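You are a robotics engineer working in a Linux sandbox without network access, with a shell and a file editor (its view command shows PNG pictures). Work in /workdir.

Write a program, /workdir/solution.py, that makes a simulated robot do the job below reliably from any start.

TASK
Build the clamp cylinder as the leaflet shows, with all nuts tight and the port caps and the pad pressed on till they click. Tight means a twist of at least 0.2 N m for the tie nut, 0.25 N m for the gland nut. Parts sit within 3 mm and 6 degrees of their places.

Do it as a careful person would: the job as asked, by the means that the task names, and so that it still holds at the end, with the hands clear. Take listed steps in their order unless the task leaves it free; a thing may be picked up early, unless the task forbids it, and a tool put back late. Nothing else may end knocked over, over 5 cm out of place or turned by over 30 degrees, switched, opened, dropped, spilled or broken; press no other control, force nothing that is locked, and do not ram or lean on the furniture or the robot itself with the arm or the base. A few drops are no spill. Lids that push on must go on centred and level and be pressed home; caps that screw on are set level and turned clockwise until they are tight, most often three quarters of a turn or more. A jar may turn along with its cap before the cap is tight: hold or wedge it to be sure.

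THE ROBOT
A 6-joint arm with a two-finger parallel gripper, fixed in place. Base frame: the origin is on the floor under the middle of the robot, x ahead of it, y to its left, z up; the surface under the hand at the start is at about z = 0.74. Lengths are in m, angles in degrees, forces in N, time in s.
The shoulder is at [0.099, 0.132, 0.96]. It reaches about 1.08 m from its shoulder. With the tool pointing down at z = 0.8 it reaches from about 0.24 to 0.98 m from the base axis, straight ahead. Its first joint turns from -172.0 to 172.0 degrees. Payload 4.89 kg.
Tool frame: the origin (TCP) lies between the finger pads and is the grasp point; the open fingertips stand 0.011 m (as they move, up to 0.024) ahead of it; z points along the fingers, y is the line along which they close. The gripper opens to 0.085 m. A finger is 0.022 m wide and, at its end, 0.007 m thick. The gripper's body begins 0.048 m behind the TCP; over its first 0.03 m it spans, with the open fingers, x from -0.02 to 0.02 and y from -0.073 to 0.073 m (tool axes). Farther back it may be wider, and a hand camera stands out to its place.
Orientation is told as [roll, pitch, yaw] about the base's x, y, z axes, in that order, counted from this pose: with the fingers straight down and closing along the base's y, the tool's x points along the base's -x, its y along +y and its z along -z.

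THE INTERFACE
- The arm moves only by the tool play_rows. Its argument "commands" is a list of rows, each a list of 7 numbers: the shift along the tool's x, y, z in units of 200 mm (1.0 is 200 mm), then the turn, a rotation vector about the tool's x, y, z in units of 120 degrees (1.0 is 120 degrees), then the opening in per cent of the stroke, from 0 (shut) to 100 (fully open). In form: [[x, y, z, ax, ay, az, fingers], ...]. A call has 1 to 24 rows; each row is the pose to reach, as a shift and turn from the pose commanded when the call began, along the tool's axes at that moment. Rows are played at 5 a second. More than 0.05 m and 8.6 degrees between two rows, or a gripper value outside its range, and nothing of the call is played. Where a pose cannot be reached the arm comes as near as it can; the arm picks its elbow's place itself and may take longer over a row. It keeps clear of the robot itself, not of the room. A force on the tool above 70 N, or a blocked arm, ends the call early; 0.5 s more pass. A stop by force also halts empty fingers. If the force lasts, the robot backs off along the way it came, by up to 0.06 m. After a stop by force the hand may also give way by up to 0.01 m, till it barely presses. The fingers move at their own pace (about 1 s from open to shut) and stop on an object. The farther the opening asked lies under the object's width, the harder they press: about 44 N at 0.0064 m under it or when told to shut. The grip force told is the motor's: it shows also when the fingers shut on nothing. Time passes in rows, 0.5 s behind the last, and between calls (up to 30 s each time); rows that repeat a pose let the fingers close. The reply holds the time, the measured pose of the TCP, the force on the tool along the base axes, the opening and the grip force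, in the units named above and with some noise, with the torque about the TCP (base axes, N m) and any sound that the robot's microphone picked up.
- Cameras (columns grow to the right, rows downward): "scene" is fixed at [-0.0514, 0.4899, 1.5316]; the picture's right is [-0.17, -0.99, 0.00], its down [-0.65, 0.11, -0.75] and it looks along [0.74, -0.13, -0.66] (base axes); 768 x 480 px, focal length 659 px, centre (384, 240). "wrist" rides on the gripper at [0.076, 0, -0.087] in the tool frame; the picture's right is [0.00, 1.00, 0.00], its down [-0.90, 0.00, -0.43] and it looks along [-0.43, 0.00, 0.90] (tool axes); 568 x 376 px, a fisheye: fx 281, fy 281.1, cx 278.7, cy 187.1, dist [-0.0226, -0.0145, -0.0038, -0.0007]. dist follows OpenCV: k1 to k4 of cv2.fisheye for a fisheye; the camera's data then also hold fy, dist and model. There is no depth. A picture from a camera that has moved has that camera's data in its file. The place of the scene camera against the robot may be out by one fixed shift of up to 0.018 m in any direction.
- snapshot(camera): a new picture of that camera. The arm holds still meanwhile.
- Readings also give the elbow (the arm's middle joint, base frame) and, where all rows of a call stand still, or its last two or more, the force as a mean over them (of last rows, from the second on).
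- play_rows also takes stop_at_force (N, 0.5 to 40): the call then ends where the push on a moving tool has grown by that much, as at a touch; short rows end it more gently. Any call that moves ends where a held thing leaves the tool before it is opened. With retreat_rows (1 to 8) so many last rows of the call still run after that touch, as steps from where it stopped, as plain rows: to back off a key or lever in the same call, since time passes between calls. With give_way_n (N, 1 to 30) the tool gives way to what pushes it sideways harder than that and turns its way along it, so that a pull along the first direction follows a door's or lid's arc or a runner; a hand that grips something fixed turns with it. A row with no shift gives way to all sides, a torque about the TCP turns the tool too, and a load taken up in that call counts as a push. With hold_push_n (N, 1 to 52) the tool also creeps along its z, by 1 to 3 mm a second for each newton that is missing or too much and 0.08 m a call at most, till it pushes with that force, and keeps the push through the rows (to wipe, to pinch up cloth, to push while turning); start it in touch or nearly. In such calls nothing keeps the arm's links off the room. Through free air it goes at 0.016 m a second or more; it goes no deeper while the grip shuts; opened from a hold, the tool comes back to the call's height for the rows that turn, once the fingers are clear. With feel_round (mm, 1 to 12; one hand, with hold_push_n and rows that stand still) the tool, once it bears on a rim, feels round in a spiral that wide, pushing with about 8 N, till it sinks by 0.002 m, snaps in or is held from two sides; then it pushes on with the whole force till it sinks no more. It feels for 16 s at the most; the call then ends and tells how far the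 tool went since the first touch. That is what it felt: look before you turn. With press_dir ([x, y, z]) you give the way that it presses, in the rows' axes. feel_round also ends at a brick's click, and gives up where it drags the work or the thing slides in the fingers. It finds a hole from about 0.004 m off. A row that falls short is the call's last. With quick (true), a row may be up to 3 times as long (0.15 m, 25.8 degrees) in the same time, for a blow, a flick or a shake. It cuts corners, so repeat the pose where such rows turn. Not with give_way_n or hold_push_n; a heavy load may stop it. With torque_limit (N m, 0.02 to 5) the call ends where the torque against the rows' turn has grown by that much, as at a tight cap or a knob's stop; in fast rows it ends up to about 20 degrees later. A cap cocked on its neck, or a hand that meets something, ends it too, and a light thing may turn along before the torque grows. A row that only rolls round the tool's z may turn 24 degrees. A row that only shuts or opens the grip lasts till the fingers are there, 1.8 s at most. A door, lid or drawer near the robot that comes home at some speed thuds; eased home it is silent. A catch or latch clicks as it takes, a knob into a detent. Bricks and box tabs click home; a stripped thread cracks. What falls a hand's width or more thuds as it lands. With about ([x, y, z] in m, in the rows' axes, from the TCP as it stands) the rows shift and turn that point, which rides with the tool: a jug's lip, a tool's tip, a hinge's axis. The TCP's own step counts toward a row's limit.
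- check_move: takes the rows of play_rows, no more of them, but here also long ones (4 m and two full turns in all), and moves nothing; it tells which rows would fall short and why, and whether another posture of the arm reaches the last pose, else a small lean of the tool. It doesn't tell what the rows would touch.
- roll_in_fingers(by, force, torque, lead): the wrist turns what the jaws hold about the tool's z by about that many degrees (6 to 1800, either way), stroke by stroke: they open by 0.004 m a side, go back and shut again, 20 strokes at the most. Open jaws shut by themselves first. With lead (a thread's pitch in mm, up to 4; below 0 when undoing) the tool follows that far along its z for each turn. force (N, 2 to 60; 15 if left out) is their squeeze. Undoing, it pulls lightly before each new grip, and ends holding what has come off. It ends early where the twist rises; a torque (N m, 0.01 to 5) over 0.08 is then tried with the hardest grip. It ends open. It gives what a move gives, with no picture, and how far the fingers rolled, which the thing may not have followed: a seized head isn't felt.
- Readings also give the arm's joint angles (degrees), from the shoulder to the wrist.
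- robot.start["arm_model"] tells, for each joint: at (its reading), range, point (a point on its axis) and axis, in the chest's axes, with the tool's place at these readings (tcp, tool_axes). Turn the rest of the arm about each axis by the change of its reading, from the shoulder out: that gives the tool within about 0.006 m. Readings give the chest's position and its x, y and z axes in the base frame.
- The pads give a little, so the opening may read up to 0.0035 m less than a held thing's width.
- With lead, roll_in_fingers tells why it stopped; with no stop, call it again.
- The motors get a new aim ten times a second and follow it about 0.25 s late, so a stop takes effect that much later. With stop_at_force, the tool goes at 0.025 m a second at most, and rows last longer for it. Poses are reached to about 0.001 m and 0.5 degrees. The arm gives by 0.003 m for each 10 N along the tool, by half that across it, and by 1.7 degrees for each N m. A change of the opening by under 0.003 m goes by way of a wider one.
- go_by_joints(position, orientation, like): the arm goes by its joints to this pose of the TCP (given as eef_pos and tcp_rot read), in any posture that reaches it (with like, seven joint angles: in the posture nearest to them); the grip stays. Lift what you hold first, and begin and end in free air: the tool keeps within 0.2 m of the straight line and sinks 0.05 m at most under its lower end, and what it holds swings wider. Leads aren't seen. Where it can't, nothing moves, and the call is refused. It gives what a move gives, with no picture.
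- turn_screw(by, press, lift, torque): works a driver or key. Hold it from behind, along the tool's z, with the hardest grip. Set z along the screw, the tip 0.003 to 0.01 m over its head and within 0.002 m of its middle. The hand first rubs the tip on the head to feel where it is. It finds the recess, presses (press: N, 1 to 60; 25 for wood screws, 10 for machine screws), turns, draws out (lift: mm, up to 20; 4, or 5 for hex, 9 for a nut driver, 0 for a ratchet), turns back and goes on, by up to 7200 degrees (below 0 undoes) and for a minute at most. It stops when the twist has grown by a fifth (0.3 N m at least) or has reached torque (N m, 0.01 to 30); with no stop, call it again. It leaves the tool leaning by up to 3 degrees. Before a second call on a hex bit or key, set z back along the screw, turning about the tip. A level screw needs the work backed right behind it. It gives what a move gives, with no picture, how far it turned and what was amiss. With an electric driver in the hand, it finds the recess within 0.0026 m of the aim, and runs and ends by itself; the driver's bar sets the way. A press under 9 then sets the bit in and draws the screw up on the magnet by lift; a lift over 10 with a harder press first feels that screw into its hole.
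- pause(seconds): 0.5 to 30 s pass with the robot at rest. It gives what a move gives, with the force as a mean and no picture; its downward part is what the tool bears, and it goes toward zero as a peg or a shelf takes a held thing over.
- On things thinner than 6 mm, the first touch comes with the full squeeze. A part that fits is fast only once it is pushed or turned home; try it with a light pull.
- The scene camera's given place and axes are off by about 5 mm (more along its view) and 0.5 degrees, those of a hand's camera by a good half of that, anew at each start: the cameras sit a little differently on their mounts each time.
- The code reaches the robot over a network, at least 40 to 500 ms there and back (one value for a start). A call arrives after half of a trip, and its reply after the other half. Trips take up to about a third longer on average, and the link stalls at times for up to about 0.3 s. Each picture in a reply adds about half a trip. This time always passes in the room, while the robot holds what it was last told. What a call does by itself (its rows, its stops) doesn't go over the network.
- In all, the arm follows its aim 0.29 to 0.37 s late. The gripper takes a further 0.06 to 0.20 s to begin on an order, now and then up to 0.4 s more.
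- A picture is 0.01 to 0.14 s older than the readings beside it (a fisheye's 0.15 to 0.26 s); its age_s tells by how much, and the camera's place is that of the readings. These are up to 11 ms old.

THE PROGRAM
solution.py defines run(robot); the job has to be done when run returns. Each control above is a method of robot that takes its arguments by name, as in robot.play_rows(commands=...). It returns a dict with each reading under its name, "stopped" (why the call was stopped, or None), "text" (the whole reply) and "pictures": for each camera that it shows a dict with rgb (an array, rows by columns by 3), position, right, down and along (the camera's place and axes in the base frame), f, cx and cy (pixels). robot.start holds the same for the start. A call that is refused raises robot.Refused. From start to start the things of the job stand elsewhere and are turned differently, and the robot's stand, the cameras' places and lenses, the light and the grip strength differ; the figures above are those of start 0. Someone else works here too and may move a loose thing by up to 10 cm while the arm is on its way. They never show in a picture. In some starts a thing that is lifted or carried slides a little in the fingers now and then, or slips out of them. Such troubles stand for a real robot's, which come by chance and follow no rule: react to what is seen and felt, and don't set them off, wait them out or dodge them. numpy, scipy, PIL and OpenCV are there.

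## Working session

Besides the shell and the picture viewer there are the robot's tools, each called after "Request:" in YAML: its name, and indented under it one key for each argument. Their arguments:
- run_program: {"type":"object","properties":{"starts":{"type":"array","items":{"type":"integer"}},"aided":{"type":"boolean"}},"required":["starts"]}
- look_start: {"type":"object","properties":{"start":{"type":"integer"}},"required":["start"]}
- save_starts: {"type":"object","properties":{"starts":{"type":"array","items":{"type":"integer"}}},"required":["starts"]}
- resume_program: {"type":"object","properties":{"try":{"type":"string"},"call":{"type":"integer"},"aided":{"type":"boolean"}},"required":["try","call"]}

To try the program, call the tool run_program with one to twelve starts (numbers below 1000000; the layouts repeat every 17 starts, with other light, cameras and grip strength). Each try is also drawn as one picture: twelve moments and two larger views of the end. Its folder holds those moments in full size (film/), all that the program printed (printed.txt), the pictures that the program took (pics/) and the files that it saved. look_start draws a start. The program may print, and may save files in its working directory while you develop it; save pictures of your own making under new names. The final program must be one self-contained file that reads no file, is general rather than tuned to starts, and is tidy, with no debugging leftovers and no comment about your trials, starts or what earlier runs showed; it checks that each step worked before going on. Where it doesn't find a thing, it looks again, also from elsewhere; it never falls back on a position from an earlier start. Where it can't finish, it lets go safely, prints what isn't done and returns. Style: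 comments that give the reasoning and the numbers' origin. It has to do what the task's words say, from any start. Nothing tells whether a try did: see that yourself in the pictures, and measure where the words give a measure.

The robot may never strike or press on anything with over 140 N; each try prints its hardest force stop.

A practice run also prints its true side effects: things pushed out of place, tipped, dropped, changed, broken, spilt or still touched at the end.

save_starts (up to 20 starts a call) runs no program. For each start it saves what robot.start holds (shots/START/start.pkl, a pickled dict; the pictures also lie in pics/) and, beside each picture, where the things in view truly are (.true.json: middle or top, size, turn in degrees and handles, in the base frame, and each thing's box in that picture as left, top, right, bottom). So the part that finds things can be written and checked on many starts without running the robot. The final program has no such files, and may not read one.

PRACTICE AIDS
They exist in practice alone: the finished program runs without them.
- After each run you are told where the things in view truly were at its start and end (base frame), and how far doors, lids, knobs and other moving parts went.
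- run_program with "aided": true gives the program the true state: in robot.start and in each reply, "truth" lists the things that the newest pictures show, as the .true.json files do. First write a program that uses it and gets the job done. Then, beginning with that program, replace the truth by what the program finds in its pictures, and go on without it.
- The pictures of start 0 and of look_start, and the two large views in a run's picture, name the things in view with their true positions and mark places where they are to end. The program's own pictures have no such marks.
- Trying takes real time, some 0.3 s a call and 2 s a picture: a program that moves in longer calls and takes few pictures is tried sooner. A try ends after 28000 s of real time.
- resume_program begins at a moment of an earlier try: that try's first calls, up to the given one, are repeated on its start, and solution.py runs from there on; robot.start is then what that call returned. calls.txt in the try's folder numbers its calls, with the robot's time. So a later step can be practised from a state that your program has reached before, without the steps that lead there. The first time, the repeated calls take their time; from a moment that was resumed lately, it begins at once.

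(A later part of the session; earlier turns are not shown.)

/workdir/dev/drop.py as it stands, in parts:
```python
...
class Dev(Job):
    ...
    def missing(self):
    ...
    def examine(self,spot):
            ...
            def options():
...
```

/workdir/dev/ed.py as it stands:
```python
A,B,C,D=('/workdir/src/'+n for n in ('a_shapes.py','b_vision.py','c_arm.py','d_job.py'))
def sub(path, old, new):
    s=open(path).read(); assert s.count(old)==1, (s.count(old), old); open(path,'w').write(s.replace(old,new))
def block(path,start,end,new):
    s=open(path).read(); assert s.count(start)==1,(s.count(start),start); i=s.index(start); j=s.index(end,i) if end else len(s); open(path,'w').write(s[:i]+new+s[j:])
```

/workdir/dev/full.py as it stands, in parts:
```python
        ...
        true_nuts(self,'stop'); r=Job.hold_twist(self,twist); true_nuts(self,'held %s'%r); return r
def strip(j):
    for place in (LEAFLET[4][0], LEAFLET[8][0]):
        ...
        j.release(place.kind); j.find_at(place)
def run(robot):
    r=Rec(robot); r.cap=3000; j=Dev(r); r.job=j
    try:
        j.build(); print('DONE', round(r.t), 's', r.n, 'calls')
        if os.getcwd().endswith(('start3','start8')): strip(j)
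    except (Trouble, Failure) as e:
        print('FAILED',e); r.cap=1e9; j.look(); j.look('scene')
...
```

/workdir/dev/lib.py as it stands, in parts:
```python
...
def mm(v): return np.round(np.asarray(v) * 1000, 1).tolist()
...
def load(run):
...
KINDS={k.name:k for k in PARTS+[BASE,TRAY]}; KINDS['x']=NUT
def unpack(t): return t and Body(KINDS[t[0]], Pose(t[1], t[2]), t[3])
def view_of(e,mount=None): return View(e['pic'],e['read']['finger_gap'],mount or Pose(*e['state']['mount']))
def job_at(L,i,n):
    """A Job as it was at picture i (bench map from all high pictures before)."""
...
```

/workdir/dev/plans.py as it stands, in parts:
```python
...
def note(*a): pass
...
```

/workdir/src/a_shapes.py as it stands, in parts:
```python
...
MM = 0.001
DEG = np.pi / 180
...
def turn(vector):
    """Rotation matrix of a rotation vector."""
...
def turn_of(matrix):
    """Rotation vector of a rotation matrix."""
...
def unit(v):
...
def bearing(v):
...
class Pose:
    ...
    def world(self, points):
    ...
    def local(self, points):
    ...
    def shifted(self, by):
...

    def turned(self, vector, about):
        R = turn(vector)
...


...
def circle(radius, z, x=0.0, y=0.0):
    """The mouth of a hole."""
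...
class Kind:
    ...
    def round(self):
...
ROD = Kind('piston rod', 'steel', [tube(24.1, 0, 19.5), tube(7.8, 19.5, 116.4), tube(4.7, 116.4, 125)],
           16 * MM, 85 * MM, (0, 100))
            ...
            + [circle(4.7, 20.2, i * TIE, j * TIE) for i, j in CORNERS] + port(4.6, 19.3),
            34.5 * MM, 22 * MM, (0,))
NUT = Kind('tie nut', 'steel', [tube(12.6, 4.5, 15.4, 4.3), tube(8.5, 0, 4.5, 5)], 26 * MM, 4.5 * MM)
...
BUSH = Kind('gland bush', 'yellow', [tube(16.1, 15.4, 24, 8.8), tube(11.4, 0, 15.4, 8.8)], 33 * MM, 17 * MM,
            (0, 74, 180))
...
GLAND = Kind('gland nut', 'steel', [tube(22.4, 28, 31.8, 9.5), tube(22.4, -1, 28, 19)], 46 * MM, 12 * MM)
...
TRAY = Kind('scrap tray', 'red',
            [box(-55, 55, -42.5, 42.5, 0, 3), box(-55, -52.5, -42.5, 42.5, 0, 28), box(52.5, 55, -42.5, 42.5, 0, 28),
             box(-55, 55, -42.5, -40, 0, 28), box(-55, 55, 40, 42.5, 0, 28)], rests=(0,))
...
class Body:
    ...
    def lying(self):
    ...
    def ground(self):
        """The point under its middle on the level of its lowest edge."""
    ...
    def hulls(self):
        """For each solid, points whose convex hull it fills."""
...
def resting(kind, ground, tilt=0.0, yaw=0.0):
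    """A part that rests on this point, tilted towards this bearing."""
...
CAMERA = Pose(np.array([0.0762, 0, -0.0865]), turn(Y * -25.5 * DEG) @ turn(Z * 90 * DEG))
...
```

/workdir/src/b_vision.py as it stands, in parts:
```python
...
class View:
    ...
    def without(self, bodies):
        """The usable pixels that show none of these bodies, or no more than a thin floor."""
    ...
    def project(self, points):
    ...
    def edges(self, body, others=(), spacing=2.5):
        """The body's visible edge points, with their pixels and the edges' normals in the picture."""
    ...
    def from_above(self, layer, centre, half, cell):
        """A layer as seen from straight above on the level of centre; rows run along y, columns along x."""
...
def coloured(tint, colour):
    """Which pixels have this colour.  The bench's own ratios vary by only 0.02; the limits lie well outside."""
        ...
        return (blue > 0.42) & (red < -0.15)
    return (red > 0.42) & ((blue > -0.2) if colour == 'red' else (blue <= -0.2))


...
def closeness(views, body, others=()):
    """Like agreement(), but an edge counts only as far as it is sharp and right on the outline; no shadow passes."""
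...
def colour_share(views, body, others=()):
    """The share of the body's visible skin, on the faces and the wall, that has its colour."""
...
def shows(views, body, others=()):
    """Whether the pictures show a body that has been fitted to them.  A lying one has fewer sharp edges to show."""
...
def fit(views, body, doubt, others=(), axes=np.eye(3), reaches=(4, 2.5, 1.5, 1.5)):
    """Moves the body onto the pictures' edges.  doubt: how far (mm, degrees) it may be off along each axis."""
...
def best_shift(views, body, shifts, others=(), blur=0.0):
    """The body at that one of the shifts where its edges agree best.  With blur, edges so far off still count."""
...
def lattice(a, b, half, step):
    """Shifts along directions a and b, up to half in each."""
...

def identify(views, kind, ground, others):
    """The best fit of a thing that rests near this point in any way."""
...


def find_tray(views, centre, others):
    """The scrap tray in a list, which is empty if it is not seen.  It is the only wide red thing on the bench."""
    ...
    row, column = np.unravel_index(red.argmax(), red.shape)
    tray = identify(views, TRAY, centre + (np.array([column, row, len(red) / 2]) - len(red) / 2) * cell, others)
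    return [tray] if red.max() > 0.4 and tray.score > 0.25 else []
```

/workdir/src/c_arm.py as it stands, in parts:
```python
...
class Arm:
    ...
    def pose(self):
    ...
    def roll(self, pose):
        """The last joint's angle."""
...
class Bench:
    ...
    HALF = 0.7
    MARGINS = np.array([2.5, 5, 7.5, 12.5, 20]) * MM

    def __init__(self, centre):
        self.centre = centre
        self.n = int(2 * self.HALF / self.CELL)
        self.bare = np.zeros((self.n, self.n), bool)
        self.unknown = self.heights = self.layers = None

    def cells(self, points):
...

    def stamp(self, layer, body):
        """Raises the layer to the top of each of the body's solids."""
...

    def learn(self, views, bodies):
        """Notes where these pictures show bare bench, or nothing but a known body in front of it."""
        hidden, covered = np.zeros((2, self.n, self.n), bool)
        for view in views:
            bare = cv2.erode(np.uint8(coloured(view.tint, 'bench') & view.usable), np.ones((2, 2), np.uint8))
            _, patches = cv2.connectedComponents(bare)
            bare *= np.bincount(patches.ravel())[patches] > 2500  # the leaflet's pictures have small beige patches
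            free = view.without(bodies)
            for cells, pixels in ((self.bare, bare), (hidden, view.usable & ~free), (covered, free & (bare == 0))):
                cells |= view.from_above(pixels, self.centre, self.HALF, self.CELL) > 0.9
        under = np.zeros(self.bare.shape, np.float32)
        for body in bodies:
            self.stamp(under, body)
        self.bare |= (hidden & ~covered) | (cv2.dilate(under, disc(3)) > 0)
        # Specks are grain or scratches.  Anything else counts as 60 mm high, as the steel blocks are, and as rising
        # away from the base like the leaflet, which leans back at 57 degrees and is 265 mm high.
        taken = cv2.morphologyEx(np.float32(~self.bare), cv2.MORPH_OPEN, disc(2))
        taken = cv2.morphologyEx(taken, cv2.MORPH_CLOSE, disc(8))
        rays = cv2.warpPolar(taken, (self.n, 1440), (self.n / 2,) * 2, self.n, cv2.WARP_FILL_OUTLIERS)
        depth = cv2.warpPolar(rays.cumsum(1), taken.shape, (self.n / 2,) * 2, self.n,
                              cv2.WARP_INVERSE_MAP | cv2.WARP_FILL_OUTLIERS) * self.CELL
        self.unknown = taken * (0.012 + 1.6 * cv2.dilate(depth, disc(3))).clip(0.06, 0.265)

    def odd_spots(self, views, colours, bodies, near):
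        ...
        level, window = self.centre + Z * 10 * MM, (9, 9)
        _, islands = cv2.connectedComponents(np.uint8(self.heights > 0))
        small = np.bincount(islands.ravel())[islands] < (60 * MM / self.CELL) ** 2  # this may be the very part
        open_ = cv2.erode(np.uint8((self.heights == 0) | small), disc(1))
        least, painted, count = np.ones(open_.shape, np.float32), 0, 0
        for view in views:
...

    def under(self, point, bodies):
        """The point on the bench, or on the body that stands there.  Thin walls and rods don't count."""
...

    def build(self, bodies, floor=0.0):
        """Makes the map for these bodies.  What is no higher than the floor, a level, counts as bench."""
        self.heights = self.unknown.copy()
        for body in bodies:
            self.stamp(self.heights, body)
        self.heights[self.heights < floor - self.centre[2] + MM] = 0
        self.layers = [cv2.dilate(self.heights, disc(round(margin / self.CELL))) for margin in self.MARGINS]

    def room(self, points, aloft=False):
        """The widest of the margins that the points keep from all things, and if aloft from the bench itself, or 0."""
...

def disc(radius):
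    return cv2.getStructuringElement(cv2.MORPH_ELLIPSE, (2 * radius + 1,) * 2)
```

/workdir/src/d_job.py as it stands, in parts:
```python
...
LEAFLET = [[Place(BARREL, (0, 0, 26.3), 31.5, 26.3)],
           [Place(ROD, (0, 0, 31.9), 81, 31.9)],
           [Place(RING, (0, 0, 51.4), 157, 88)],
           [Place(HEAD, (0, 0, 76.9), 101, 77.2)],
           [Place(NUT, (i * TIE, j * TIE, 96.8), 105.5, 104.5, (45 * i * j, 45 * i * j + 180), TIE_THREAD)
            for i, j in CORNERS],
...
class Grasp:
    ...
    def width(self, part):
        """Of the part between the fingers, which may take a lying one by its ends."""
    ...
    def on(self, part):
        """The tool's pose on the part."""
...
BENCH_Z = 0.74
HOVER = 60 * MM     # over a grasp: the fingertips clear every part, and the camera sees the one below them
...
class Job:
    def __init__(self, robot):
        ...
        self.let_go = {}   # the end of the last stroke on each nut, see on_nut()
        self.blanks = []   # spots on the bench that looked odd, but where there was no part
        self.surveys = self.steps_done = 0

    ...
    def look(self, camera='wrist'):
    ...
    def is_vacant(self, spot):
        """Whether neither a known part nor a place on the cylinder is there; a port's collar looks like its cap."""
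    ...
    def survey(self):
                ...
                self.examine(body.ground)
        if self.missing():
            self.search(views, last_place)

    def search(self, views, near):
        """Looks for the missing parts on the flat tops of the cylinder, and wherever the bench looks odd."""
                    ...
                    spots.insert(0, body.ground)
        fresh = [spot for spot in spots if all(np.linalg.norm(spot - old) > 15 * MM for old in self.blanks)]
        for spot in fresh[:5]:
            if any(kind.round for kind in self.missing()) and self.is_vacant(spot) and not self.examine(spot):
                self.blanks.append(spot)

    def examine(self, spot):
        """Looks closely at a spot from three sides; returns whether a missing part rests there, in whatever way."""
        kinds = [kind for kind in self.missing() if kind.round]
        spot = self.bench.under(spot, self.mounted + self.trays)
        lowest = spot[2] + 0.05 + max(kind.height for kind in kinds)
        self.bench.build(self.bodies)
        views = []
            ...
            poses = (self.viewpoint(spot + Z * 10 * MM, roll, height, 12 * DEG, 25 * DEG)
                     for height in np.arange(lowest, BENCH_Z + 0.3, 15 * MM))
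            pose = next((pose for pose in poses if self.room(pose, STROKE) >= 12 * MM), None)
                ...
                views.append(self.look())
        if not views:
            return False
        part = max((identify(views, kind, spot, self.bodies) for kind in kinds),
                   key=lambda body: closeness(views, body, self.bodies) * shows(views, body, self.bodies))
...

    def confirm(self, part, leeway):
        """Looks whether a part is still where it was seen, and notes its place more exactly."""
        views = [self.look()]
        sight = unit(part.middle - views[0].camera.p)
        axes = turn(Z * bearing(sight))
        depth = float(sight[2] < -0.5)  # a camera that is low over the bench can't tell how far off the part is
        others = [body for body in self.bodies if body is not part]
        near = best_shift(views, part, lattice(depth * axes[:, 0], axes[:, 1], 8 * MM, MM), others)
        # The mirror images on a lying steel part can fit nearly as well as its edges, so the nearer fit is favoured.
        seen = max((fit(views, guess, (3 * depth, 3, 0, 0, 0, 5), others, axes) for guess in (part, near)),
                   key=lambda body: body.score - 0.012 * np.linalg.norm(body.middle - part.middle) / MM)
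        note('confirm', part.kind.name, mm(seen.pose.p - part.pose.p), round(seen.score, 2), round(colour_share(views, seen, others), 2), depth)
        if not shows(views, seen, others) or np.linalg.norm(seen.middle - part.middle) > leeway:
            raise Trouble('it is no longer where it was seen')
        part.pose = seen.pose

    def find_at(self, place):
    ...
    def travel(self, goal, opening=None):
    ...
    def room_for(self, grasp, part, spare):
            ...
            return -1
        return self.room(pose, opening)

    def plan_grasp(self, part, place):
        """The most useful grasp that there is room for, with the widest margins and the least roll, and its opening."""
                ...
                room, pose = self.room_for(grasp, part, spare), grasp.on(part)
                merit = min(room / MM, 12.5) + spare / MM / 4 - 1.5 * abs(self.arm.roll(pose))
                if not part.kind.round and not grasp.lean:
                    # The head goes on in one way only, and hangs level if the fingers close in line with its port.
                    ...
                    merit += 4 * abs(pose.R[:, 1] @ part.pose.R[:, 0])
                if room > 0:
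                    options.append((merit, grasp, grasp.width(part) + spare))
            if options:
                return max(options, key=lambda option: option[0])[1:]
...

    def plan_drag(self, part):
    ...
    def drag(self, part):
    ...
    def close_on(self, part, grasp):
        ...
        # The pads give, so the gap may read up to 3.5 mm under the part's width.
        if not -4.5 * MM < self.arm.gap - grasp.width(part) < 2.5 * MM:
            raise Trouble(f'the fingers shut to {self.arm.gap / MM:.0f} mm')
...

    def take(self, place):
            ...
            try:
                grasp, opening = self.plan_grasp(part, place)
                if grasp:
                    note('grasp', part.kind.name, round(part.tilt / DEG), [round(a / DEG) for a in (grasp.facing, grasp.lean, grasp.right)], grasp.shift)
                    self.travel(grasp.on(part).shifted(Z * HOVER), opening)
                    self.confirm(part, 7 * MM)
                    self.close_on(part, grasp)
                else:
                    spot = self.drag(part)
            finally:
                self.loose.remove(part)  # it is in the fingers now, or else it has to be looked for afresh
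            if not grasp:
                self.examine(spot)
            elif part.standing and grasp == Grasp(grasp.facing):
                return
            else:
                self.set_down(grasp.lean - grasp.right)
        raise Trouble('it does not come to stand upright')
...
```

```bash
cd /workdir && cp -r src bak/src_018 && cat > /tmp/e1.py <<'E'
exec(open('/workdir/dev/ed.py').read())
sub(B,"""    return (red > 0.42) & ((blue > -0.2) if colour == 'red' else (blue <= -0.2))
""","""    # Glare takes red and orange straight towards white (-0.1, 0.27), so they are told apart by their way from there.
    return (red > 0.3) & ((blue > 0.2 - 0.58 * red) if colour == 'red' else (blue < 0.23 - 0.4 * red))
""")
block(B,"def identify(","def find_tray(",'''def identify(views, kind, grounds, others):
    """The best fit of a thing that rests on one of these points, in any way."""
    shifts = grounds - grounds[len(grounds) // 2]
    fits = []
    for tilt in kind.rests:
        guesses = [best_shift(views, resting(kind, grounds[len(grounds) // 2], tilt * DEG, yaw * DEG), shifts, others,
                              max(0.75 * MM, kind.height / 60))
                   for yaw in range(0, 360 if tilt % 180 or not kind.round else 1, 10)]
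        fits += [fit(views, guess, (3, 3, 0, 0, 0, 8), others)
                 for guess in sorted(guesses, key=lambda guess: -guess.score)[:6]]
    note('fits', kind.name, [(round(b.tilt / DEG), round(bearing(b.pose.R[:, 2]) / DEG), round(float(b.score), 2), round(float(closeness(views, b, others)), 2)) for b in sorted(fits, key=lambda b: -closeness(views, b, others))[:4]])
    return max(fits, key=lambda body: closeness(views, body, others))


''')
sub(B,"""    tray = identify(views, TRAY, centre + (np.array([column, row, len(red) / 2]) - len(red) / 2) * cell, others)
""","""    middle = centre + (np.array([column, row, len(red) / 2]) - len(red) / 2) * cell
    tray = identify(views, TRAY, middle + lattice(X, Y, 15 * MM, 1.5 * MM), others)
""")
sub(C,"""        self.bare = np.zeros((self.n, self.n), bool)
        self.unknown = self.heights = self.layers = None
""","""        self.bare, self.hidden, self.covered, self.trodden = np.zeros((4, self.n, self.n), bool)
        self.unknown = self.heights = self.layers = None
""")
block(C,"    def learn(self","        rays = cv2.warpPolar",'''    def learn(self, views, bodies):
        """Notes where these pictures show bare bench, a known body in front of it, or something else."""
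        for view in views:
            bare = cv2.erode(np.uint8(coloured(view.tint, 'bench') & view.usable), np.ones((2, 2), np.uint8))
            bare &= patch_sizes(bare) > 2500  # the leaflet's pictures have small beige patches
            free = view.without(bodies)
            for cells, pixels in ((self.bare, bare), (self.hidden, view.usable & ~free), (self.covered, free > bare)):
                cells |= view.from_above(pixels, self.centre, self.HALF, self.CELL) > 0.9
        self.trodden |= cv2.dilate(self.tops(bodies), disc(3)) > 0
        # Specks are grain, scratches or shadows.  What is hidden is taken to be like the nearest thing that is seen.
        taken = ~self.bare & ~self.trodden & (self.covered | ~self.hidden)
        taken = cv2.morphologyEx(np.uint8(taken), cv2.MORPH_OPEN, disc(2))
        to_big, to_bare = (cv2.distanceTransform(np.uint8(~cells), cv2.DIST_L2, 3)
                           for cells in (patch_sizes(taken) > self.BIG, self.bare))
        taken = cv2.morphologyEx(np.float32(taken | (to_big < to_bare)), cv2.MORPH_CLOSE, disc(8))
        taken *= self.tops(bodies) == 0
        # It all counts as 70 mm high, as the steel blocks are, and as rising away from the base like the leaflet,
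        # which leans back at 57 degrees and is 265 mm high.
''')
sub(C,".clip(0.06, 0.265)",".clip(0.07, 0.265)")
sub(C,"""    MARGINS = np.array([2.5, 5, 7.5, 12.5, 20]) * MM
""","""    MARGINS = np.array([2.5, 5, 7.5, 12.5, 20]) * MM
    BIG = (70 * MM / CELL) ** 2  # cells of a patch that is too big to be one of the small parts
""")
block(C,"    def stamp(self","    def learn(self",'''    def tops(self, bodies):
        """The heights of these bodies over the bench."""
        layer = np.zeros(self.bare.shape, np.float32)
        for corners in (corners for body in bodies for corners in body.hulls()):
            hull = cv2.convexHull(self.cells(corners))
            x, y, w, h = cv2.boundingRect(hull)
            top = corners[:, 2].max() - self.centre[2]
            patch = cv2.fillConvexPoly(np.zeros((h, w), np.float32), hull - [x, y], top)
            np.maximum(layer[y:y + h, x:x + w], patch, out=layer[y:y + h, x:x + w])
        return layer

''')
sub(C,"""        _, islands = cv2.connectedComponents(np.uint8(self.heights > 0))
        small = np.bincount(islands.ravel())[islands] < (60 * MM / self.CELL) ** 2  # this may be the very part
        open_ = cv2.erode(np.uint8((self.heights == 0) | small), disc(1))
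""","""        open_ = cv2.erode(np.uint8(patch_sizes(self.heights > 0) < self.BIG), disc(1))  # a small one may be the part
""")
block(C,"    def under(self","    def build(self",'''    def open_among(self, points):
        """Those of the points that are not under a big unknown thing."""
        x, y = self.cells(points).T
        return points[cv2.dilate(np.uint8(patch_sizes(self.unknown > 0) > self.BIG), disc(1))[y, x] == 0]

    def under(self, point, bodies):
        """The point on the bench, or on the body that stands there.  Thin walls and rods don't count."""
        x, y = self.cells(point)
        return np.r_[point[:2], self.centre[2] + cv2.erode(self.tops(bodies), disc(2))[y, x]]

''')
sub(C,"""        self.heights = self.unknown.copy()
        for body in bodies:
            self.stamp(self.heights, body)
""","""        self.heights = np.maximum(self.unknown, self.tops(bodies))
""")
sub(C,"def disc(radius):",'''def patch_sizes(mask):
    """For each cell of the mask, how many cells hang together with it; 0 outside the mask."""
    _, patches = cv2.connectedComponents(np.uint8(mask))
    return np.bincount(patches.ravel())[patches] * (patches > 0)


def disc(radius):''')
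# job
sub(D,"""        self.blanks = []   # spots on the bench that looked odd, but where there was no part
""","""        self.hints = []    # spots where a part was last seen before it was given up for lost
        self.blanks = []   # spots on the bench that looked odd, but where there was no part
        self.misses = []   # the tool's poses in grasps that went wrong
""")
sub(D,"""        fresh = [spot for spot in spots if all(np.linalg.norm(spot - old) > 15 * MM for old in self.blanks)]
        for spot in fresh[:5]:
            if any(kind.round for kind in self.missing()) and self.is_vacant(spot) and not self.examine(spot):
                self.blanks.append(spot)
""","""        fresh = [spot for spot in spots if all(np.linalg.norm(spot - old) > 15 * MM for old in self.blanks)]
        if not fresh:
            self.blanks = []
        for spot in fresh[:1] + self.hints + fresh[1:4]:
            if any(kind.round for kind in self.missing()) and self.is_vacant(spot) and not self.examine(spot):
                self.blanks.append(spot)
""")
sub(D,"""        if self.missing():
            self.search(views, last_place)
""","""        if self.missing():
            self.search(views, last_place)
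        self.hints = []
""")
sub(D,"""        lowest = spot[2] + 0.05 + max(kind.height for kind in kinds)
""","""        tallest = max(kind.height for kind in kinds)
        grounds = self.bench.open_among(spot + lattice(X, Y, max(24 * MM, tallest / 3), max(1.5 * MM, tallest / 40)))
""")
sub(D,"np.arange(lowest, BENCH_Z + 0.3, 15 * MM))","np.arange(spot[2] + tallest + 0.05, BENCH_Z + 0.3, 15 * MM))")
sub(D,"""        if not views:
            return False
        part = max((identify(views, kind, spot, self.bodies) for kind in kinds),""","""        if not views or not len(grounds):
            return False
        part = max((identify(views, kind, grounds, self.bodies) for kind in kinds),""")
sub(D,"""        views = [self.look()]
        sight = unit(part.middle - views[0].camera.p)
        axes = turn(Z * bearing(sight))
        depth = float(sight[2] < -0.5)  # a camera that is low over the bench can't tell how far off the part is
        others = [body for body in self.bodies if body is not part]
""","""        others = [body for body in self.bodies if body is not part]
        self.bench.build(others, part.ground[2])
        if not self.in_sight(part, self.arm.pose):
            note('confirm', part.kind.name, 'hidden')
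            return
        views = [self.look()]
        sight = unit(part.middle - views[0].camera.p)
        axes = turn(Z * bearing(sight))
        depth = float(sight[2] < -0.5)  # a camera that is low over the bench can't tell how far off the part is
""")
sub(D,"""        if not shows(views, seen, others) or np.linalg.norm(seen.middle - part.middle) > leeway:
""","""        # From this close, glare and mirror images can take the colour out of a part whose outline is plain to see.
        if not (seen.score > 0.38 or shows(views, seen, others)) or np.linalg.norm(seen.middle - part.middle) > leeway:
""")
sub(D,"""    def confirm(self, part, leeway):
        \"\"\"Looks whether a part is still where it was seen, and notes its place more exactly.\"\"\"
""","""    def in_sight(self, part, pose):
        \"\"\"Whether nothing on the bench's map stands between the part and the hand camera at this pose.\"\"\"
        return self.bench.room(np.linspace(part.middle, (pose @ CAMERA).p, 40)) > 0

    def confirm(self, part, leeway):
        \"\"\"Looks whether a part is still where it was seen, and notes its place more exactly.\"\"\"
""")
sub(D,"""        return self.room(pose, opening)

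""","""        # On their way in, the fingers must not catch anything else, such as the tray's wall.
        return min(self.room(pose, gap) for gap in (opening, grasp.width(part)))

""")
sub(D,"""                merit = min(room / MM, 12.5) + spare / MM / 4 - 1.5 * abs(self.arm.roll(pose))
""","""                if room <= 0 or any(pose.is_near(miss, 10 * MM, 35 * DEG) for miss in self.misses):
                    continue
                merit = min(room / MM, 12.5) + spare / MM / 4 - 1.5 * abs(self.arm.roll(pose))
                merit += 4 * sum(self.in_sight(part, pose.shifted(Z * z)) for z in (0, HOVER))
""")
sub(D,"""                if room > 0:
                    options.append((merit, grasp, grasp.width(part) + spare))
""","""                options.append((merit, grasp, grasp.width(part) + spare))
""")
sub(A,"""    def turned(self, vector, about):""","""    def is_near(self, other, shift, angle):
        return np.linalg.norm(self.p - other.p) < shift and np.linalg.norm(turn_of(self.R.T @ other.R)) < angle

    def turned(self, vector, about):""")
block(D,"""            try:
                grasp, opening = self.plan_grasp(part, place)""","            if not grasp:\n                self.examine",'''            grasp, opening = self.plan_grasp(part, place)
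            try:
                if grasp:
                    note('grasp', part.kind.name, round(part.tilt / DEG), [round(a / DEG) for a in (grasp.facing, grasp.lean, grasp.right)], grasp.shift)
                    self.travel(grasp.on(part).shifted(Z * HOVER), opening)
                    self.confirm(part, 7 * MM)
                    self.close_on(part, grasp)
                else:
                    spot = self.drag(part)
            except Trouble:
                self.misses = self.misses[-5:] + [grasp.on(part)] if grasp else []
                self.hints.append(part.ground)
                raise
            finally:
                self.loose.remove(part)  # it is in the fingers now, or else it has to be looked for afresh
''')
sub(D,"if not -4.5 * MM < self.arm.gap - grasp.width(part) < 2.5 * MM:","if not -4.5 * MM < self.arm.gap - grasp.width(part) < 2 * MM:")
E
python3 /tmp/e1.py && python3 dev/map.py 018_start0 018_start7; grep -h "head" -A12 runs/01[5-8]_*/trace.txt | grep -o " g 3[3-7].[0-9] [2-4][0-9]" | sort | uniq -c | awk '{printf "%s/%s:%s ", $3,$4,$1}'
```

```text
   # fits scrap tray [(0, 0, 0.52, 0.32), (0, 0, 0.52, 0.32), (0, 0, 0.53, 0.32), (0, 0, 0.53, 0.32)]
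   # fits scrap tray [(0, 0, 0.52, 0.3), (0, 0, 0.52, 0.3), (0, 0, 0.28, 0.22), (0, 0, 0.28, 0.22)]
34.6/31:1 34.7/34:5 34.8/28:5 34.8/29:2 34.8/32:3 34.8/33:5 34.8/40:5 35.0/24:2 35.0/25:6 35.0/30:1 35.0/31:4 35.0/44:5 35.1/29:1 35.1/30:1 35.2/30:2 35.2/31:3 35.3/26:1 35.4/44:4 35.5/24:3 35.5/25:3 35.6/24:2 35.6/25:5 35.6/26:1 35.6/29:1 35.6/30:5 35.6/44:1 35.7/24:1 35.7/25:6 35.7/30:1 35.7/44:11 35.9/24:4 35.9/25:1 35.9/33:2 35.9/34:4 35.9/42:1 35.9/43:7 35.9/44:1 36.0/22:2 36.0/23:4 36.0/24:2 36.0/25:6 36.1/34:8 36.1/39:1 36.1/40:4 36.2/33:2 36.2/34:7 36.3/22:3 36.3/23:2 36.3/24:1 36.3/25:3 36.3/42:1 36.4/25:1 
```

View /workdir/v/map.png

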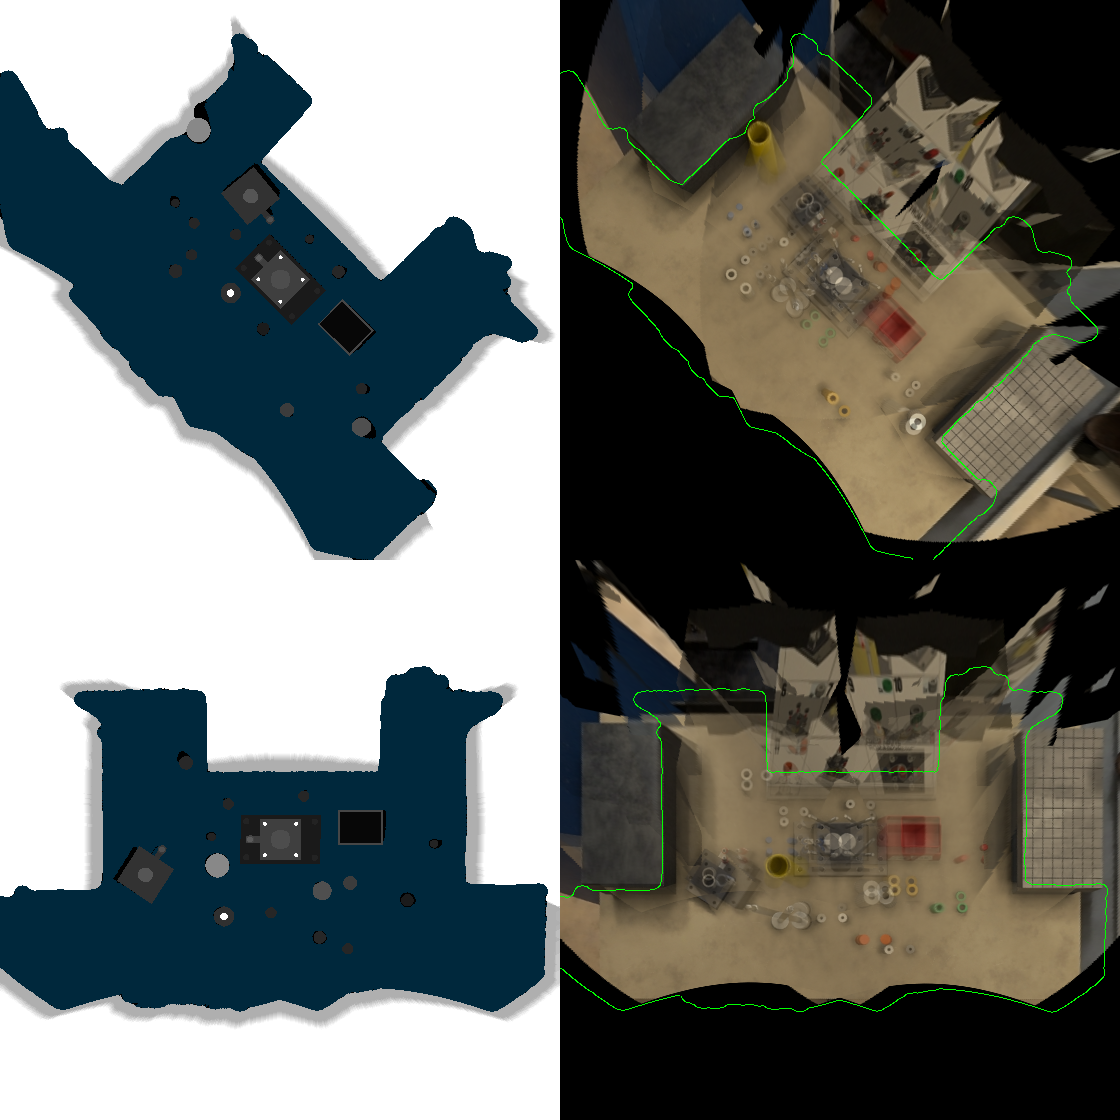

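```bash
cd /workdir && python3 - <<'E'
exec(open('/workdir/dev/ed.py').read())
sub(A,"34.5 * MM, 22 * MM, (0,))","35.5 * MM, 22 * MM, (0,))")
E
cat dev/plans.py; cat > dev/p2.py <<'E'
exec(open('/workdir/dev/lib.py').read())
def note(*a): pass
for run,i in [('018_start0',125),('018_start1',38),('018_start1',128),('018_start2',125),('018_start9',32),('018_start11',113),('018_start5',70),('018_start5',88),('018_start7',57)]:
    n=int(run.split('start')[1]); L=load(run); j=job_at(L,i,n); P=np.array(L[i]['read']['eef_pos'])
    part=min(j.loose,key=lambda b:np.linalg.norm((b.middle-P)[:2])); place=next(p for s in LEAFLET for p in s if p.kind is part.kind); t0=time.time()
    g,o=j.plan_grasp(part,place)
    print(run,i,part.kind.name,round(part.tilt/DEG),mm(j.base.pose.local(part.middle)),g and ([round(a/DEG) for a in (g.facing,g.lean,g.right)],g.shift,mm(o),'room',mm(j.room_for(g,part,o-g.width(part))),'sight',j.in_sight(part,g.on(part))),round(time.time()-t0,1),'s')
    if not g: p,s=j.plan_drag(part); print('  drag',mm(s))
E
python3 dev/p2.py; grep -B12 "TROUBLE the fingers met" runs/018_start7/trace.txt | cut -c1-200
```

```text
exec(open('/workdir/dev/lib.py').read())
def note(*a): pass
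ims=[]
for run in sorted(glob.glob('/workdir/runs/01[567]*')):
    run=run.split('/')[-1]; L=load(run)
    if len(L)<12 or run in ('015_start8','016_start11','016_start14') or not L[10]['state']['loose']: continue
    j=job_at(L,10,int(run.split('start')[1])); out=[]
    if len(ims)<8: j.bench.build(j.bodies); ims.append(cv2.resize(np.uint8(255*(j.bench.heights/0.266)**0.6),(400,400)))
    for place in [p for s in LEAFLET for p in s]:
        P=[b for b in j.loose if b.kind is place.kind]
        if not P: continue
        part=min(P,key=lambda b:np.linalg.norm(b.pose.p-j.arm.shoulder)); g,o=j.plan_grasp(part,place)
        if not g or g!=Grasp(g.facing): out.append((part.kind.name[:8],g and round(g.lean/DEG),g and g.shift))
        j.loose.remove(part); j.placed[place]=j.at(place)
    print(run,out)
cv2.imwrite('/workdir/v/a.png',np.vstack([np.hstack(ims[:4]),np.hstack(ims[4:8])]))
018_start0 125 barrel 0 [409.3, -117.9, 27.3] ([330, 0, 0], 0, 74.0, 'room', 5.0, 'sight', np.True_) 0.3 s
018_start1 38 blue port cap 90 [-169.3, 221.5, 9.2] ([47, 43, 90], 0.0, 35.0, 'room', 7.5, 'sight', False) 0.1 s
018_start1 128 wiper 0 [-63.7, -88.0, 5.4] ([330, 0, 0], 0, 45.0, 'room', 2.5, 'sight', np.True_) 0.1 s
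018_start2 125 tie nut 0 [-48.4, -80.2, 7.7] ([270, -12, 0], 0, 42.0, 'room', 5.0, 'sight', False) 0.5 s
018_start9 32 clamp pad 180 [164.1, -85.6, 7.9] ([255, 0, 0], 0, 46.0, 'room', 7.5, 'sight', False) 0.5 s
018_start11 113 wiper 0 [-29.7, 94.8, 5.4] ([75, 0, 0], 0, 45.0, 'room', 5.0, 'sight', False) 0.1 s
018_start5 70 tie nut 0 [-6.1, 139.3, 7.7] ([225, 0, 0], 0, 42.0, 'room', 20.0, 'sight', np.True_) 0.2 s
018_start5 88 tie nut 0 [-238.7, -8.8, 10.7] None 4.8 s
  drag [-16.0, 16.0, 0.0]
018_start7 57 blue port cap 0 [172.3, -6.1, 7.1] ([240, 0, 0], 0, 35.0, 'room', 20.0, 'sight', np.True_) 0.2 s
221 t454/811 play 18  tcp [-360.9, 120.6, 64.3] [-0.1, -11.9, -89.1] F [-0.5, 0.1, 0.5] T [0.0, -0.01, 0.0] g 85.0 0 
222 snap 69
   # fits tie nut [(180, 0, 0.4, 0.32), (90, -167, 0.17, 0.14), (90, -169, 0.17, 0.14), (90, -149, 0.15, 0.14)]
   # examined [-446.4, 51.0] tie nut tilt 180 at [-448.9, 47.4, 7.7] score 0.40 close 0.32 colour 0.99
   # examine True truth [-448.0, 47.2, 7.5] 180
   # grasp tie nut 180 [180, 43, 90] 0.0
223 t457/818 play 2  tcp [-360.9, 119.5, 97.4] [0.0, -11.8, -89.1] F [-0.2, -0.0, -0.5] T [-0.02, 0.01, -0.03] g 85.0 0 
224 t461/820 play 15  tcp [-436.9, 47.7, 87.5] [0.2, -43.1, -0.1] F [-0.1, -0.7, -0.1] T [0.01, 0.02, 0.01] g 42.2 0 
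225 snap 70
   # confirm tie nut [-0.3, 0.6, 0.0] 0.3 0.98 1.0
226 t463/824 play 6  tcp [-436.5, 47.5, 80.5] [0.2, -43.0, -0.2] F [0.4, -0.7, 0.1] T [0.0, -0.01, 0.0] g 42.2 0 
227 t464/826 play 13 stop_at_f=5 tcp [-435.7, 46.9, 72.5] [0.1, -43.1, -0.1] F [-0.1, -1.0, 0.5] T [0.01, -0.01, -0.04] g 42.2 0 stopped in row 4: FORCE
   # TROUBLE the fingers met something on the way down
--
304 snap 101
   # fits tie nut [(180, 0, 0.35, 0.25), (90, -158, 0.17, 0.16), (90, -151, 0.18, 0.16), (0, 0, 0.2, 0.15)]
   # examined [-446.9, 51.4] tie nut tilt 180 at [-448.9, 47.5, 7.7] score 0.35 close 0.25 colour 0.99
   # examine True truth [-448.0, 47.2, 7.5] 180
   # grasp tie nut 180 [180, 43, 90] 0.0
305 t652/1114 play 2  tcp [-361.6, 121.1, 99.4] [0.0, -12.2, -89.0] F [0.5, -0.5, -0.5] T [-0.0, 0.01, 0.02] g 85.0 0 
306 t656/1117 play 15  tcp [-436.9, 48.7, 88.8] [-0.3, -42.9, -0.1] F [-0.0, 0.3, -0.5] T [0.03, 0.01, 0.01] g 41.5 0 
307 snap 102
   # confirm tie nut [-0.7, 0.8, 0.0] 0.3 0.98 1.0
308 t658/1120 play 6  tcp [-436.2, 47.1, 81.3] [-0.3, -42.9, -0.1] F [0.2, -0.3, 0.9] T [0.0, 0.0, 0.02] g 41.5 0 
309 t659/1122 play 2  tcp [-436.5, 46.6, 80.3] [0.2, -43.3, 0.0] F [-0.1, -1.2, -0.9] T [0.01, -0.02, 0.01] g 41.5 0 
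310 t661/1123 play 13 stop_at_f=5 tcp [-436.3, 46.4, 73.3] [0.2, -43.5, 0.0] F [0.7, -1.2, 1.0] T [-0.0, 0.01, 0.0] g 42.0 0 stopped in row 5: FORCE
   # TROUBLE the fingers met something on the way down
--
328 snap 109
   # fits tie nut [(180, 0, 0.39, 0.25), (0, 0, 0.25, 0.19), (90, -8, 0.14, 0.13), (90, -155, 0.15, 0.13)]
   # examined [-437.7, 35.6] tie nut tilt 180 at [-448.9, 47.4, 7.7] score 0.39 close 0.25 colour 0.99
   # examine True truth [-448.0, 47.2, 7.5] 180
   # grasp tie nut 180 [180, 43, 90] 0.0
329 t707/1192 play 2  tcp [-363.1, 101.3, 99.1] [0.0, -12.1, 152.2] F [-0.0, 0.6, 0.0] T [0.01, 0.03, -0.04] g 85.2 0 
330 t713/1198 play 24  tcp [-436.3, 46.9, 90.1] [-0.1, -42.6, 0.0] F [-0.3, -0.4, -0.2] T [-0.03, 0.02, 0.01] g 42.0 0 
331 snap 110
   # confirm tie nut [-0.1, 0.6, 0.0] 0.27 0.98 1.0
332 t715/1201 play 6  tcp [-436.4, 46.5, 82.1] [-0.1, -42.6, 0.0] F [0.8, 0.2, 0.0] T [0.01, 0.01, 0.04] g 42.0 0 
333 t716/1202 play 2  tcp [-436.2, 46.7, 79.7] [0.4, -43.0, -0.3] F [0.1, 0.5, 0.0] T [-0.03, 0.01, -0.03] g 42.0 0 
334 t718/1204 play 13 stop_at_f=5 tcp [-435.9, 46.4, 72.9] [0.2, -43.0, -0.2] F [1.3, -0.8, 0.3] T [-0.0, 0.02, -0.03] g 42.0 0 stopped in row 5: FORCE
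   # TROUBLE the fingers met something on the way down
```

```bash
cd /workdir && python3 - <<'E'
exec(open('/workdir/dev/ed.py').read())
F='/workdir/dev/full.py'
block(F,"def strip(j):","def run(robot):","")
sub(F,"        if os.getcwd().endswith(('start3','start8')): strip(j)\n","")
sub(F,"r.cap=3000","r.cap=3100")
E
sed -i "s/'01\[567\]\*'/'018*'/; s#/workdir/runs/01\[567\]\*#/workdir/runs/018*#" dev/plans.py; python3 dev/plans.py; cat dev/surv.py dev/conf.py; cat > dev/ex2.py <<'E'
exec(open('/workdir/dev/lib.py').read())
import re
def note(*a): pass
from multiprocessing import Pool
def work(n):
    run='018_start%d'%n; L=load(run); last=None; out=[]; kind=None; lines=open('/workdir/runs/%s/trace.txt'%run).read().splitlines(); snaps=[]; j=job_at(L,10,n)
    for l in lines:
        m=re.match(r'\d+ snap (\d+)',l)
        if m: snaps.append(int(m[1]))
        if '# survey' in l: snaps=[]
        m=re.match(r'\s+# examined \[(.*?), (.*?)\] ([a-z ]+) tilt (\d+) at (\[.*?\]) score (\S+) close (\S+) colour (\S+)',l)
        if not m: continue
        S=snaps[-3:]; snaps=[]; kind=KINDS[m[3]]; st=L[S[0]]['state']; others=[unpack(t) for t in st['loose']+st['mounted']+st['trays']]
        spot=j.bench.under(j.base.pose.world([float(m[1])/1e3,float(m[2])/1e3,0]),[unpack(t) for t in st['mounted']+st['trays']]); views=[view_of(L[i]) for i in S]
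        G=j.bench.open_among(spot+lattice(X,Y,max(24*MM,kind.height/3),max(1.5*MM,kind.height/40)))
        T=[t for i in S for t in L[i]['truth'] if t['name'].split()[-1]==kind.name.split()[-1] and np.linalg.norm((t['centre']-spot)[:2])<0.045]
        if not len(G): continue
        b=identify(views,kind,G,others); c=closeness(views,b,others); ok=shows(views,b,others) and c>0.17
        true=T and min(T,key=lambda t:np.linalg.norm((t['centre']-spot)[:2]))
        good=bool(true) and np.linalg.norm(b.pose.world(Z*kind.height/2)-true['centre'])<0.004
        if ok!=bool(true) or (ok and not good) or (ok and c<0.25): out.append(f"{run} {S} {kind.name} spot {m[1]},{m[2]} -> ok={ok} tilt {round(b.tilt/DEG)} {mm(j.base.pose.local(b.middle))} s{b.score:.2f} c{c:.2f} col{colour_share(views,b,others):.2f} | truth {true and (true['tilt'],mm(j.base.pose.local(true['centre'])))}")
    return out
if __name__=='__main__':
    with Pool(4) as p:
        for o in p.map(work,range(12),1): print(*o,sep='\n')
E
nproc; time OMP_NUM_THREADS=1 python3 dev/ex2.py
```

```text
018_start0 []
018_start1 []
018_start10 [('blue por', 27, 0)]
018_start11 [('wiper', -12, 0)]
018_start2 [('stop rin', 12, 0), ('tie nut', -12, 0)]
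018_start3 [('tie nut', -12, 0), ('tie nut', -12, 0)]
018_start4 [('tie nut', 20, 0), ('gland nu', 20, 0)]
018_start5 [('gland bu', 34, 0)]
018_start6 [('clamp pa', -12, 0)]
018_start7 [('red port', 12, 0)]
018_start8 [('tie nut', 12, 0), ('tie nut', 20, 0)]
018_start9 [('red port', 0, 0.006), ('gland bu', 27, 0), ('wiper', 12, 0)]
exec(open('/workdir/dev/lib.py').read())
# first survey on logged runs, against the truth where there is one
def note(*a): global LAST; LAST=a
for run in sys.argv[1:]:
    L=load(run); n=int(run.split('start')[1]); j=Job(Fake(n)); st=L[9]['state']; j.mount=Pose(*st['mount']); j.base=unpack(st['mounted'][0]); j.bench=Bench(j.base.pose.p)
    j.bench.learn([view_of(e,j.mount) for e in L[2:6]],[j.base]); views=[view_of(e,j.mount) for e in L[6:10]]; j.overview=lambda:views; j.examine=lambda s:print("examine",[k.name for k in j.missing()],mm(j.base.pose.local(s))); t0=time.time(); j.survey()
    T={ (t['name'],round(t['centre'][0],3)):t for e in L[6:10] for t in e['truth'] or []}.values()
    err=[min(np.linalg.norm((t['centre']-b.middle)[:2]) for t in T) if T else 0 for b in j.loose if b.kind is not HEAD]
    print(run,len(j.loose),'err %.1f'%(max(err)*1000),[(b.kind.name[:6],round(float(b.score),2)) for b in j.loose[-5:]],round(time.time()-t0,1),'s',end=' ')
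    t0=time.time(); S=[(b.kind.name[:6],round(float(fit(views,b,(1.5,1.5,0,0,0,2),j.bodies,reaches=(2,1.5)).score),2),round(float(colour_share(views,b,j.bodies)),2)) for b in j.loose]; print(min(S,key=lambda s:s[1]),min(S,key=lambda s:s[2]),round(time.time()-t0,1))
exec(open('/workdir/dev/lib.py').read())
NAMES={'barrel':'cylinder barrel','head':'cylinder head','blue port cap':'port cap','red port cap':'port cap'}
rng=np.random.default_rng(0)
def note(*a): global LAST; LAST=a
for run,n in [('016_start1',1),('016_start2',2),('016_start11',11),('016_start14',14)]:
    L=load(run); tr=open(f'/workdir/runs/{run}/trace.txt').read().splitlines()
    j=job_at(L,12,n); idx=[]
    for k,l in enumerate(tr):
        if '# TIP' in l or '# grasp' in l:
            if l.endswith(' 0.0') and 'TIP' in l: continue
            s=[int(x.split()[-1]) for x in tr[k:k+12] if ' snap ' in x][:2]; idx+=[(i,l.strip()[:50],w) for i,w in zip(s,('hover','down'))]
    for i,l,w in idx:
        e=L[i]; j.loose=[unpack(t) for t in e['state']['loose']]; v=view_of(e); j.look=lambda:v
        tcp=np.array(e['read']['eef_pos']); part=min(j.loose,key=lambda b:np.linalg.norm((b.middle-tcp)[:2]))
        c=[t for t in e['truth'] if t['name']==NAMES.get(part.kind.name,part.kind.name)]
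        if not c: print(run,i,l,w,'not in view'); continue
        t=min(c,key=lambda t:np.linalg.norm(t['centre']-part.middle))
        err=lambda:mm((part.pose.world(Z*part.kind.height/2)-t['centre']))[:2]
        e0=err()
        try: j.confirm(part,7*MM if w=='hover' else 3.5*MM); r='ok'
        except Trouble: r='TROUBLE'
        print(run[4:],i,l[2:],w,'tilt',round(part.tilt/DEG),t['tilt'],r,e0,'->',err(),[float(x) for x in LAST[3:]])
2
018_start0 [28, 29, 30] piston rod spot -19.7,107.8 -> ok=True tilt 100 [-42.5, 115.9, 19.2] s0.27 c0.17 col0.88 | truth (94, [-57.4, 117.8, 20.9])
018_start0 [34, 35, 36] piston rod spot -72.7,118.3 -> ok=True tilt 100 [-45.4, 116.3, 19.2] s0.25 c0.18 col0.87 | truth (94, [-57.4, 117.8, 20.9])
018_start0 [45, 46, 47] piston rod spot -45.8,116.8 -> ok=False tilt 0 [-48.7, 115.0, 50.0] s0.25 c0.17 col0.98 | truth (15, [-36.9, 114.3, 65.9])
018_start0 [55, 56, 57] piston rod spot -62.1,114.8 -> ok=False tilt 0 [-48.1, 115.0, 50.0] s0.25 c0.17 col0.97 | truth (15, [-36.9, 114.3, 65.9])
018_start1 [90, 91, 92] tie nut spot -175.9,-37.9 -> ok=False tilt 90 [-152.6, -26.9, 15.6] s0.19 c0.14 col0.00 | truth (0, [-216.3, -21.9, 11.3])
018_start1 [105, 106, 107] tie nut spot -469.1,-276.4 -> ok=True tilt 90 [-456.3, -264.8, 12.6] s0.20 c0.18 col0.54 | truth []

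018_start3 [128, 129, 130] stop ring spot -25.8,165.3 -> ok=True tilt 0 [-26.0, 166.3, 8.0] s0.62 c0.50 col0.99 | truth []
018_start4 [153, 154, 155] tie nut spot 438.1,-289.0 -> ok=True tilt 90 [455.3, -279.4, 12.6] s0.26 c0.27 col0.84 | truth []
018_start5 [115, 116, 117] tie nut spot -378.0,84.4 -> ok=False tilt 0 [-371.1, 81.1, 10.7] s0.21 c0.15 col0.73 | truth (14, [-371.6, 83.7, 14.6])
018_start5 [150, 151, 152] tie nut spot -376.5,81.5 -> ok=False tilt 90 [-373.2, 87.4, 15.6] s0.17 c0.14 col0.58 | truth (14, [-371.6, 83.7, 14.6])
018_start5 [156, 157, 158] tie nut spot -181.7,-173.3 -> ok=True tilt 90 [-159.8, -165.3, 12.6] s0.20 c0.18 col0.62 | truth []
018_start5 [159, 160, 161] tie nut spot 449.5,114.5 -> ok=True tilt 90 [457.5, 139.7, 12.6] s0.25 c0.27 col0.47 | truth []
018_start5 [162, 163, 164] tie nut spot -235.8,-383.5 -> ok=True tilt 90 [-230.1, -382.8, 12.6] s0.24 c0.18 col0.99 | truth []
018_start5 [175, 176, 177] tie nut spot -650.5,109.6 -> ok=True tilt 90 [-646.4, 109.1, 12.6] s0.39 c0.40 col0.83 | truth []
018_start5 [191, 192, 193] tie nut spot -380.7,83.7 -> ok=False tilt 90 [-390.5, 78.3, 15.6] s0.20 c0.16 col0.43 | truth (13, [-376.6, 83.7, 14.6])
018_start5 [194, 195, 196] tie nut spot -393.2,-406.7 -> ok=True tilt 90 [-375.8, -383.5, 12.6] s0.19 c0.28 col0.75 | truth []

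018_start7 [107, 108, 109] tie nut spot -437.7,35.6 -> ok=True tilt 180 [-448.9, 47.4, 7.7] s0.39 c0.25 col0.99 | truth (180, [-448.0, 47.2, 7.5])
018_start7 [181, 182, 183] gland nut spot -22.0,-1.9 -> ok=False tilt 90 [-4.5, -10.2, 119.5] s0.14 c0.11 col0.96 | truth (17, [-52.8, 4.9, 119.5])
018_start7 [193, 194, 195] gland nut spot 100.7,-159.6 -> ok=True tilt 90 [81.6, -150.5, 22.4] s0.21 c0.21 col0.57 | truth []
018_start7 [201, 202, 203] gland nut spot 451.2,-285.6 -> ok=True tilt 90 [452.9, -293.1, 22.4] s0.26 c0.28 col0.86 | truth []
018_start7 [208, 209, 210] gland nut spot 449.5,114.4 -> ok=True tilt 90 [444.0, 93.8, 22.4] s0.25 c0.26 col0.72 | truth []
018_start7 [224, 225, 226] gland nut spot -23.3,-5.9 -> ok=False tilt 0 [-48.4, 6.7, 113.0] s0.16 c0.13 col0.99 | truth (17, [-52.8, 4.9, 119.5])
018_start7 [227, 228, 229] gland nut spot -45.8,3.2 -> ok=False tilt 0 [-50.2, 3.9, 113.0] s0.22 c0.14 col0.99 | truth (17, [-52.8, 4.9, 119.5])



018_start11 [99, 100, 101] gland bush spot -17.3,-160.0 -> ok=True tilt 74 [-19.9, -150.8, 14.5] s0.37 c0.25 col0.93 | truth (74, [-19.6, -151.0, 15.4])
real	6m31.033s
user	12m46.308s
sys	0m4.363s
```

```bash
cd /workdir && cat > dev/ex3.py <<'E'
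exec(open('/workdir/dev/lib.py').read())
def note(*a): pass
from multiprocessing import Pool
CASES=[('018_start1',[105,106,107],NUT,-456.3,-264.8,0),('018_start4',[153,154,155],NUT,455.3,-279.4,0),('018_start5',[156,157,158],NUT,-159.8,-165.3,0),('018_start5',[159,160,161],NUT,457.5,139.7,0),('018_start5',[162,163,164],NUT,-230.1,-382.8,0),('018_start5',[175,176,177],NUT,-646.4,109.1,0),('018_start5',[194,195,196],NUT,-375.8,-383.5,0),('018_start7',[193,194,195],GLAND,81.6,-150.5,0),('018_start7',[201,202,203],GLAND,452.9,-293.1,0),('018_start7',[208,209,210],GLAND,444,93.8,0),
('018_start0',[34,35,36],ROD,-45.4,116.3,1),('018_start7',[107,108,109],NUT,-448.9,47.4,1),('018_start11',[99,100,101],BUSH,-19.9,-150.8,1)]
import re
for n in range(12):
    snaps=[]; seen=set()
    for l in open('/workdir/runs/018_start%d/trace.txt'%n):
        m=re.match(r'\d+ snap (\d+)',l)
        if m: snaps.append(int(m[1]))
        m=re.match(r'\s+# examined \[(.*?), (.*?)\] ([a-z ]+) tilt (\d+) at \[(.*?), (.*?),',l)
        if m: last=(m,snaps[-3:])
        m2=re.match(r'\s+# examine True truth \[(.*?), (.*?),',l)
        if m2:
            m,S=last; x,y=float(m[5]),float(m[6])
            if np.hypot(x-float(m2[1]),y-float(m2[2]))<4 and m[4] in ('90','74') and (m[3],round(x/10)) not in seen: seen.add((m[3],round(x/10))); CASES.append(('018_start%d'%n,S,KINDS[m[3]],x,y,1))
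for run,i0,kind in [('016_start14',37,NUT),('016_start14',31,NUT),('016_start1',12,NUT),('016_start1',38,GLAND),('016_start1',32,GLAND),('016_start11',23,ROD)]: CASES.append((run,[i0,i0+2,i0+3],kind,None,None,1))
def work(k):
    run,S,kind,x,y,true=CASES[k]; L=load(run); st=L[S[0]]['state']; base=unpack(st['mounted'][0]); O=st['mounted']+st.get('trays',[])+[t for t in st['loose'] if x is not None or t[0]!=kind.name]; others=[unpack(t) for t in O]
    if x is None: t=max((t for t in L[S[0]]['truth'] if t['name']==kind.name),key=lambda t:t['tilt']); g=np.r_[t['centre'][:2],base.pose.p[2]]
    else: g=base.pose.world([x/1e3,y/1e3,0])
    b=identify([view_of(L[i]) for i in S],kind,g+lattice(X,Y,(15 if kind is ROD else 3)*MM,1.5*MM),others)
    return dict(run=run,E=[L[i] for i in S],body=(kind.name,b.pose.p,b.pose.R,b.score),others=O,true=true)
if __name__=='__main__':
    with Pool(2) as p: R=p.map(work,range(len(CASES)),1)
    pickle.dump(R,open('/workdir/v/lying.pkl','wb')); ims=[]
    for r in R:
        b=unpack(r['body'])
        for e in r['E']:
            v=view_of(e); im=v.rgb.copy()
            for p in v.edges(b,(),4)[1]: cv2.circle(im,tuple(np.rint(p).astype(int)),0,(0,255,0) if r['true'] else (255,0,0),-1)
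            ims.append(cv2.getRectSubPix(im,(110,110),tuple(map(float,v.project(b.middle)))))
    while len(ims)%12: ims.append(ims[0]*0)
    cv2.imwrite('/workdir/v/a.png',np.vstack([np.hstack(ims[i:i+12]) for i in range(0,len(ims),12)])[...,::-1])
E
time OMP_NUM_THREADS=1 python3 dev/ex3.py
```

```text
real	0m28.985s
user	0m47.041s
sys	0m2.784s
```

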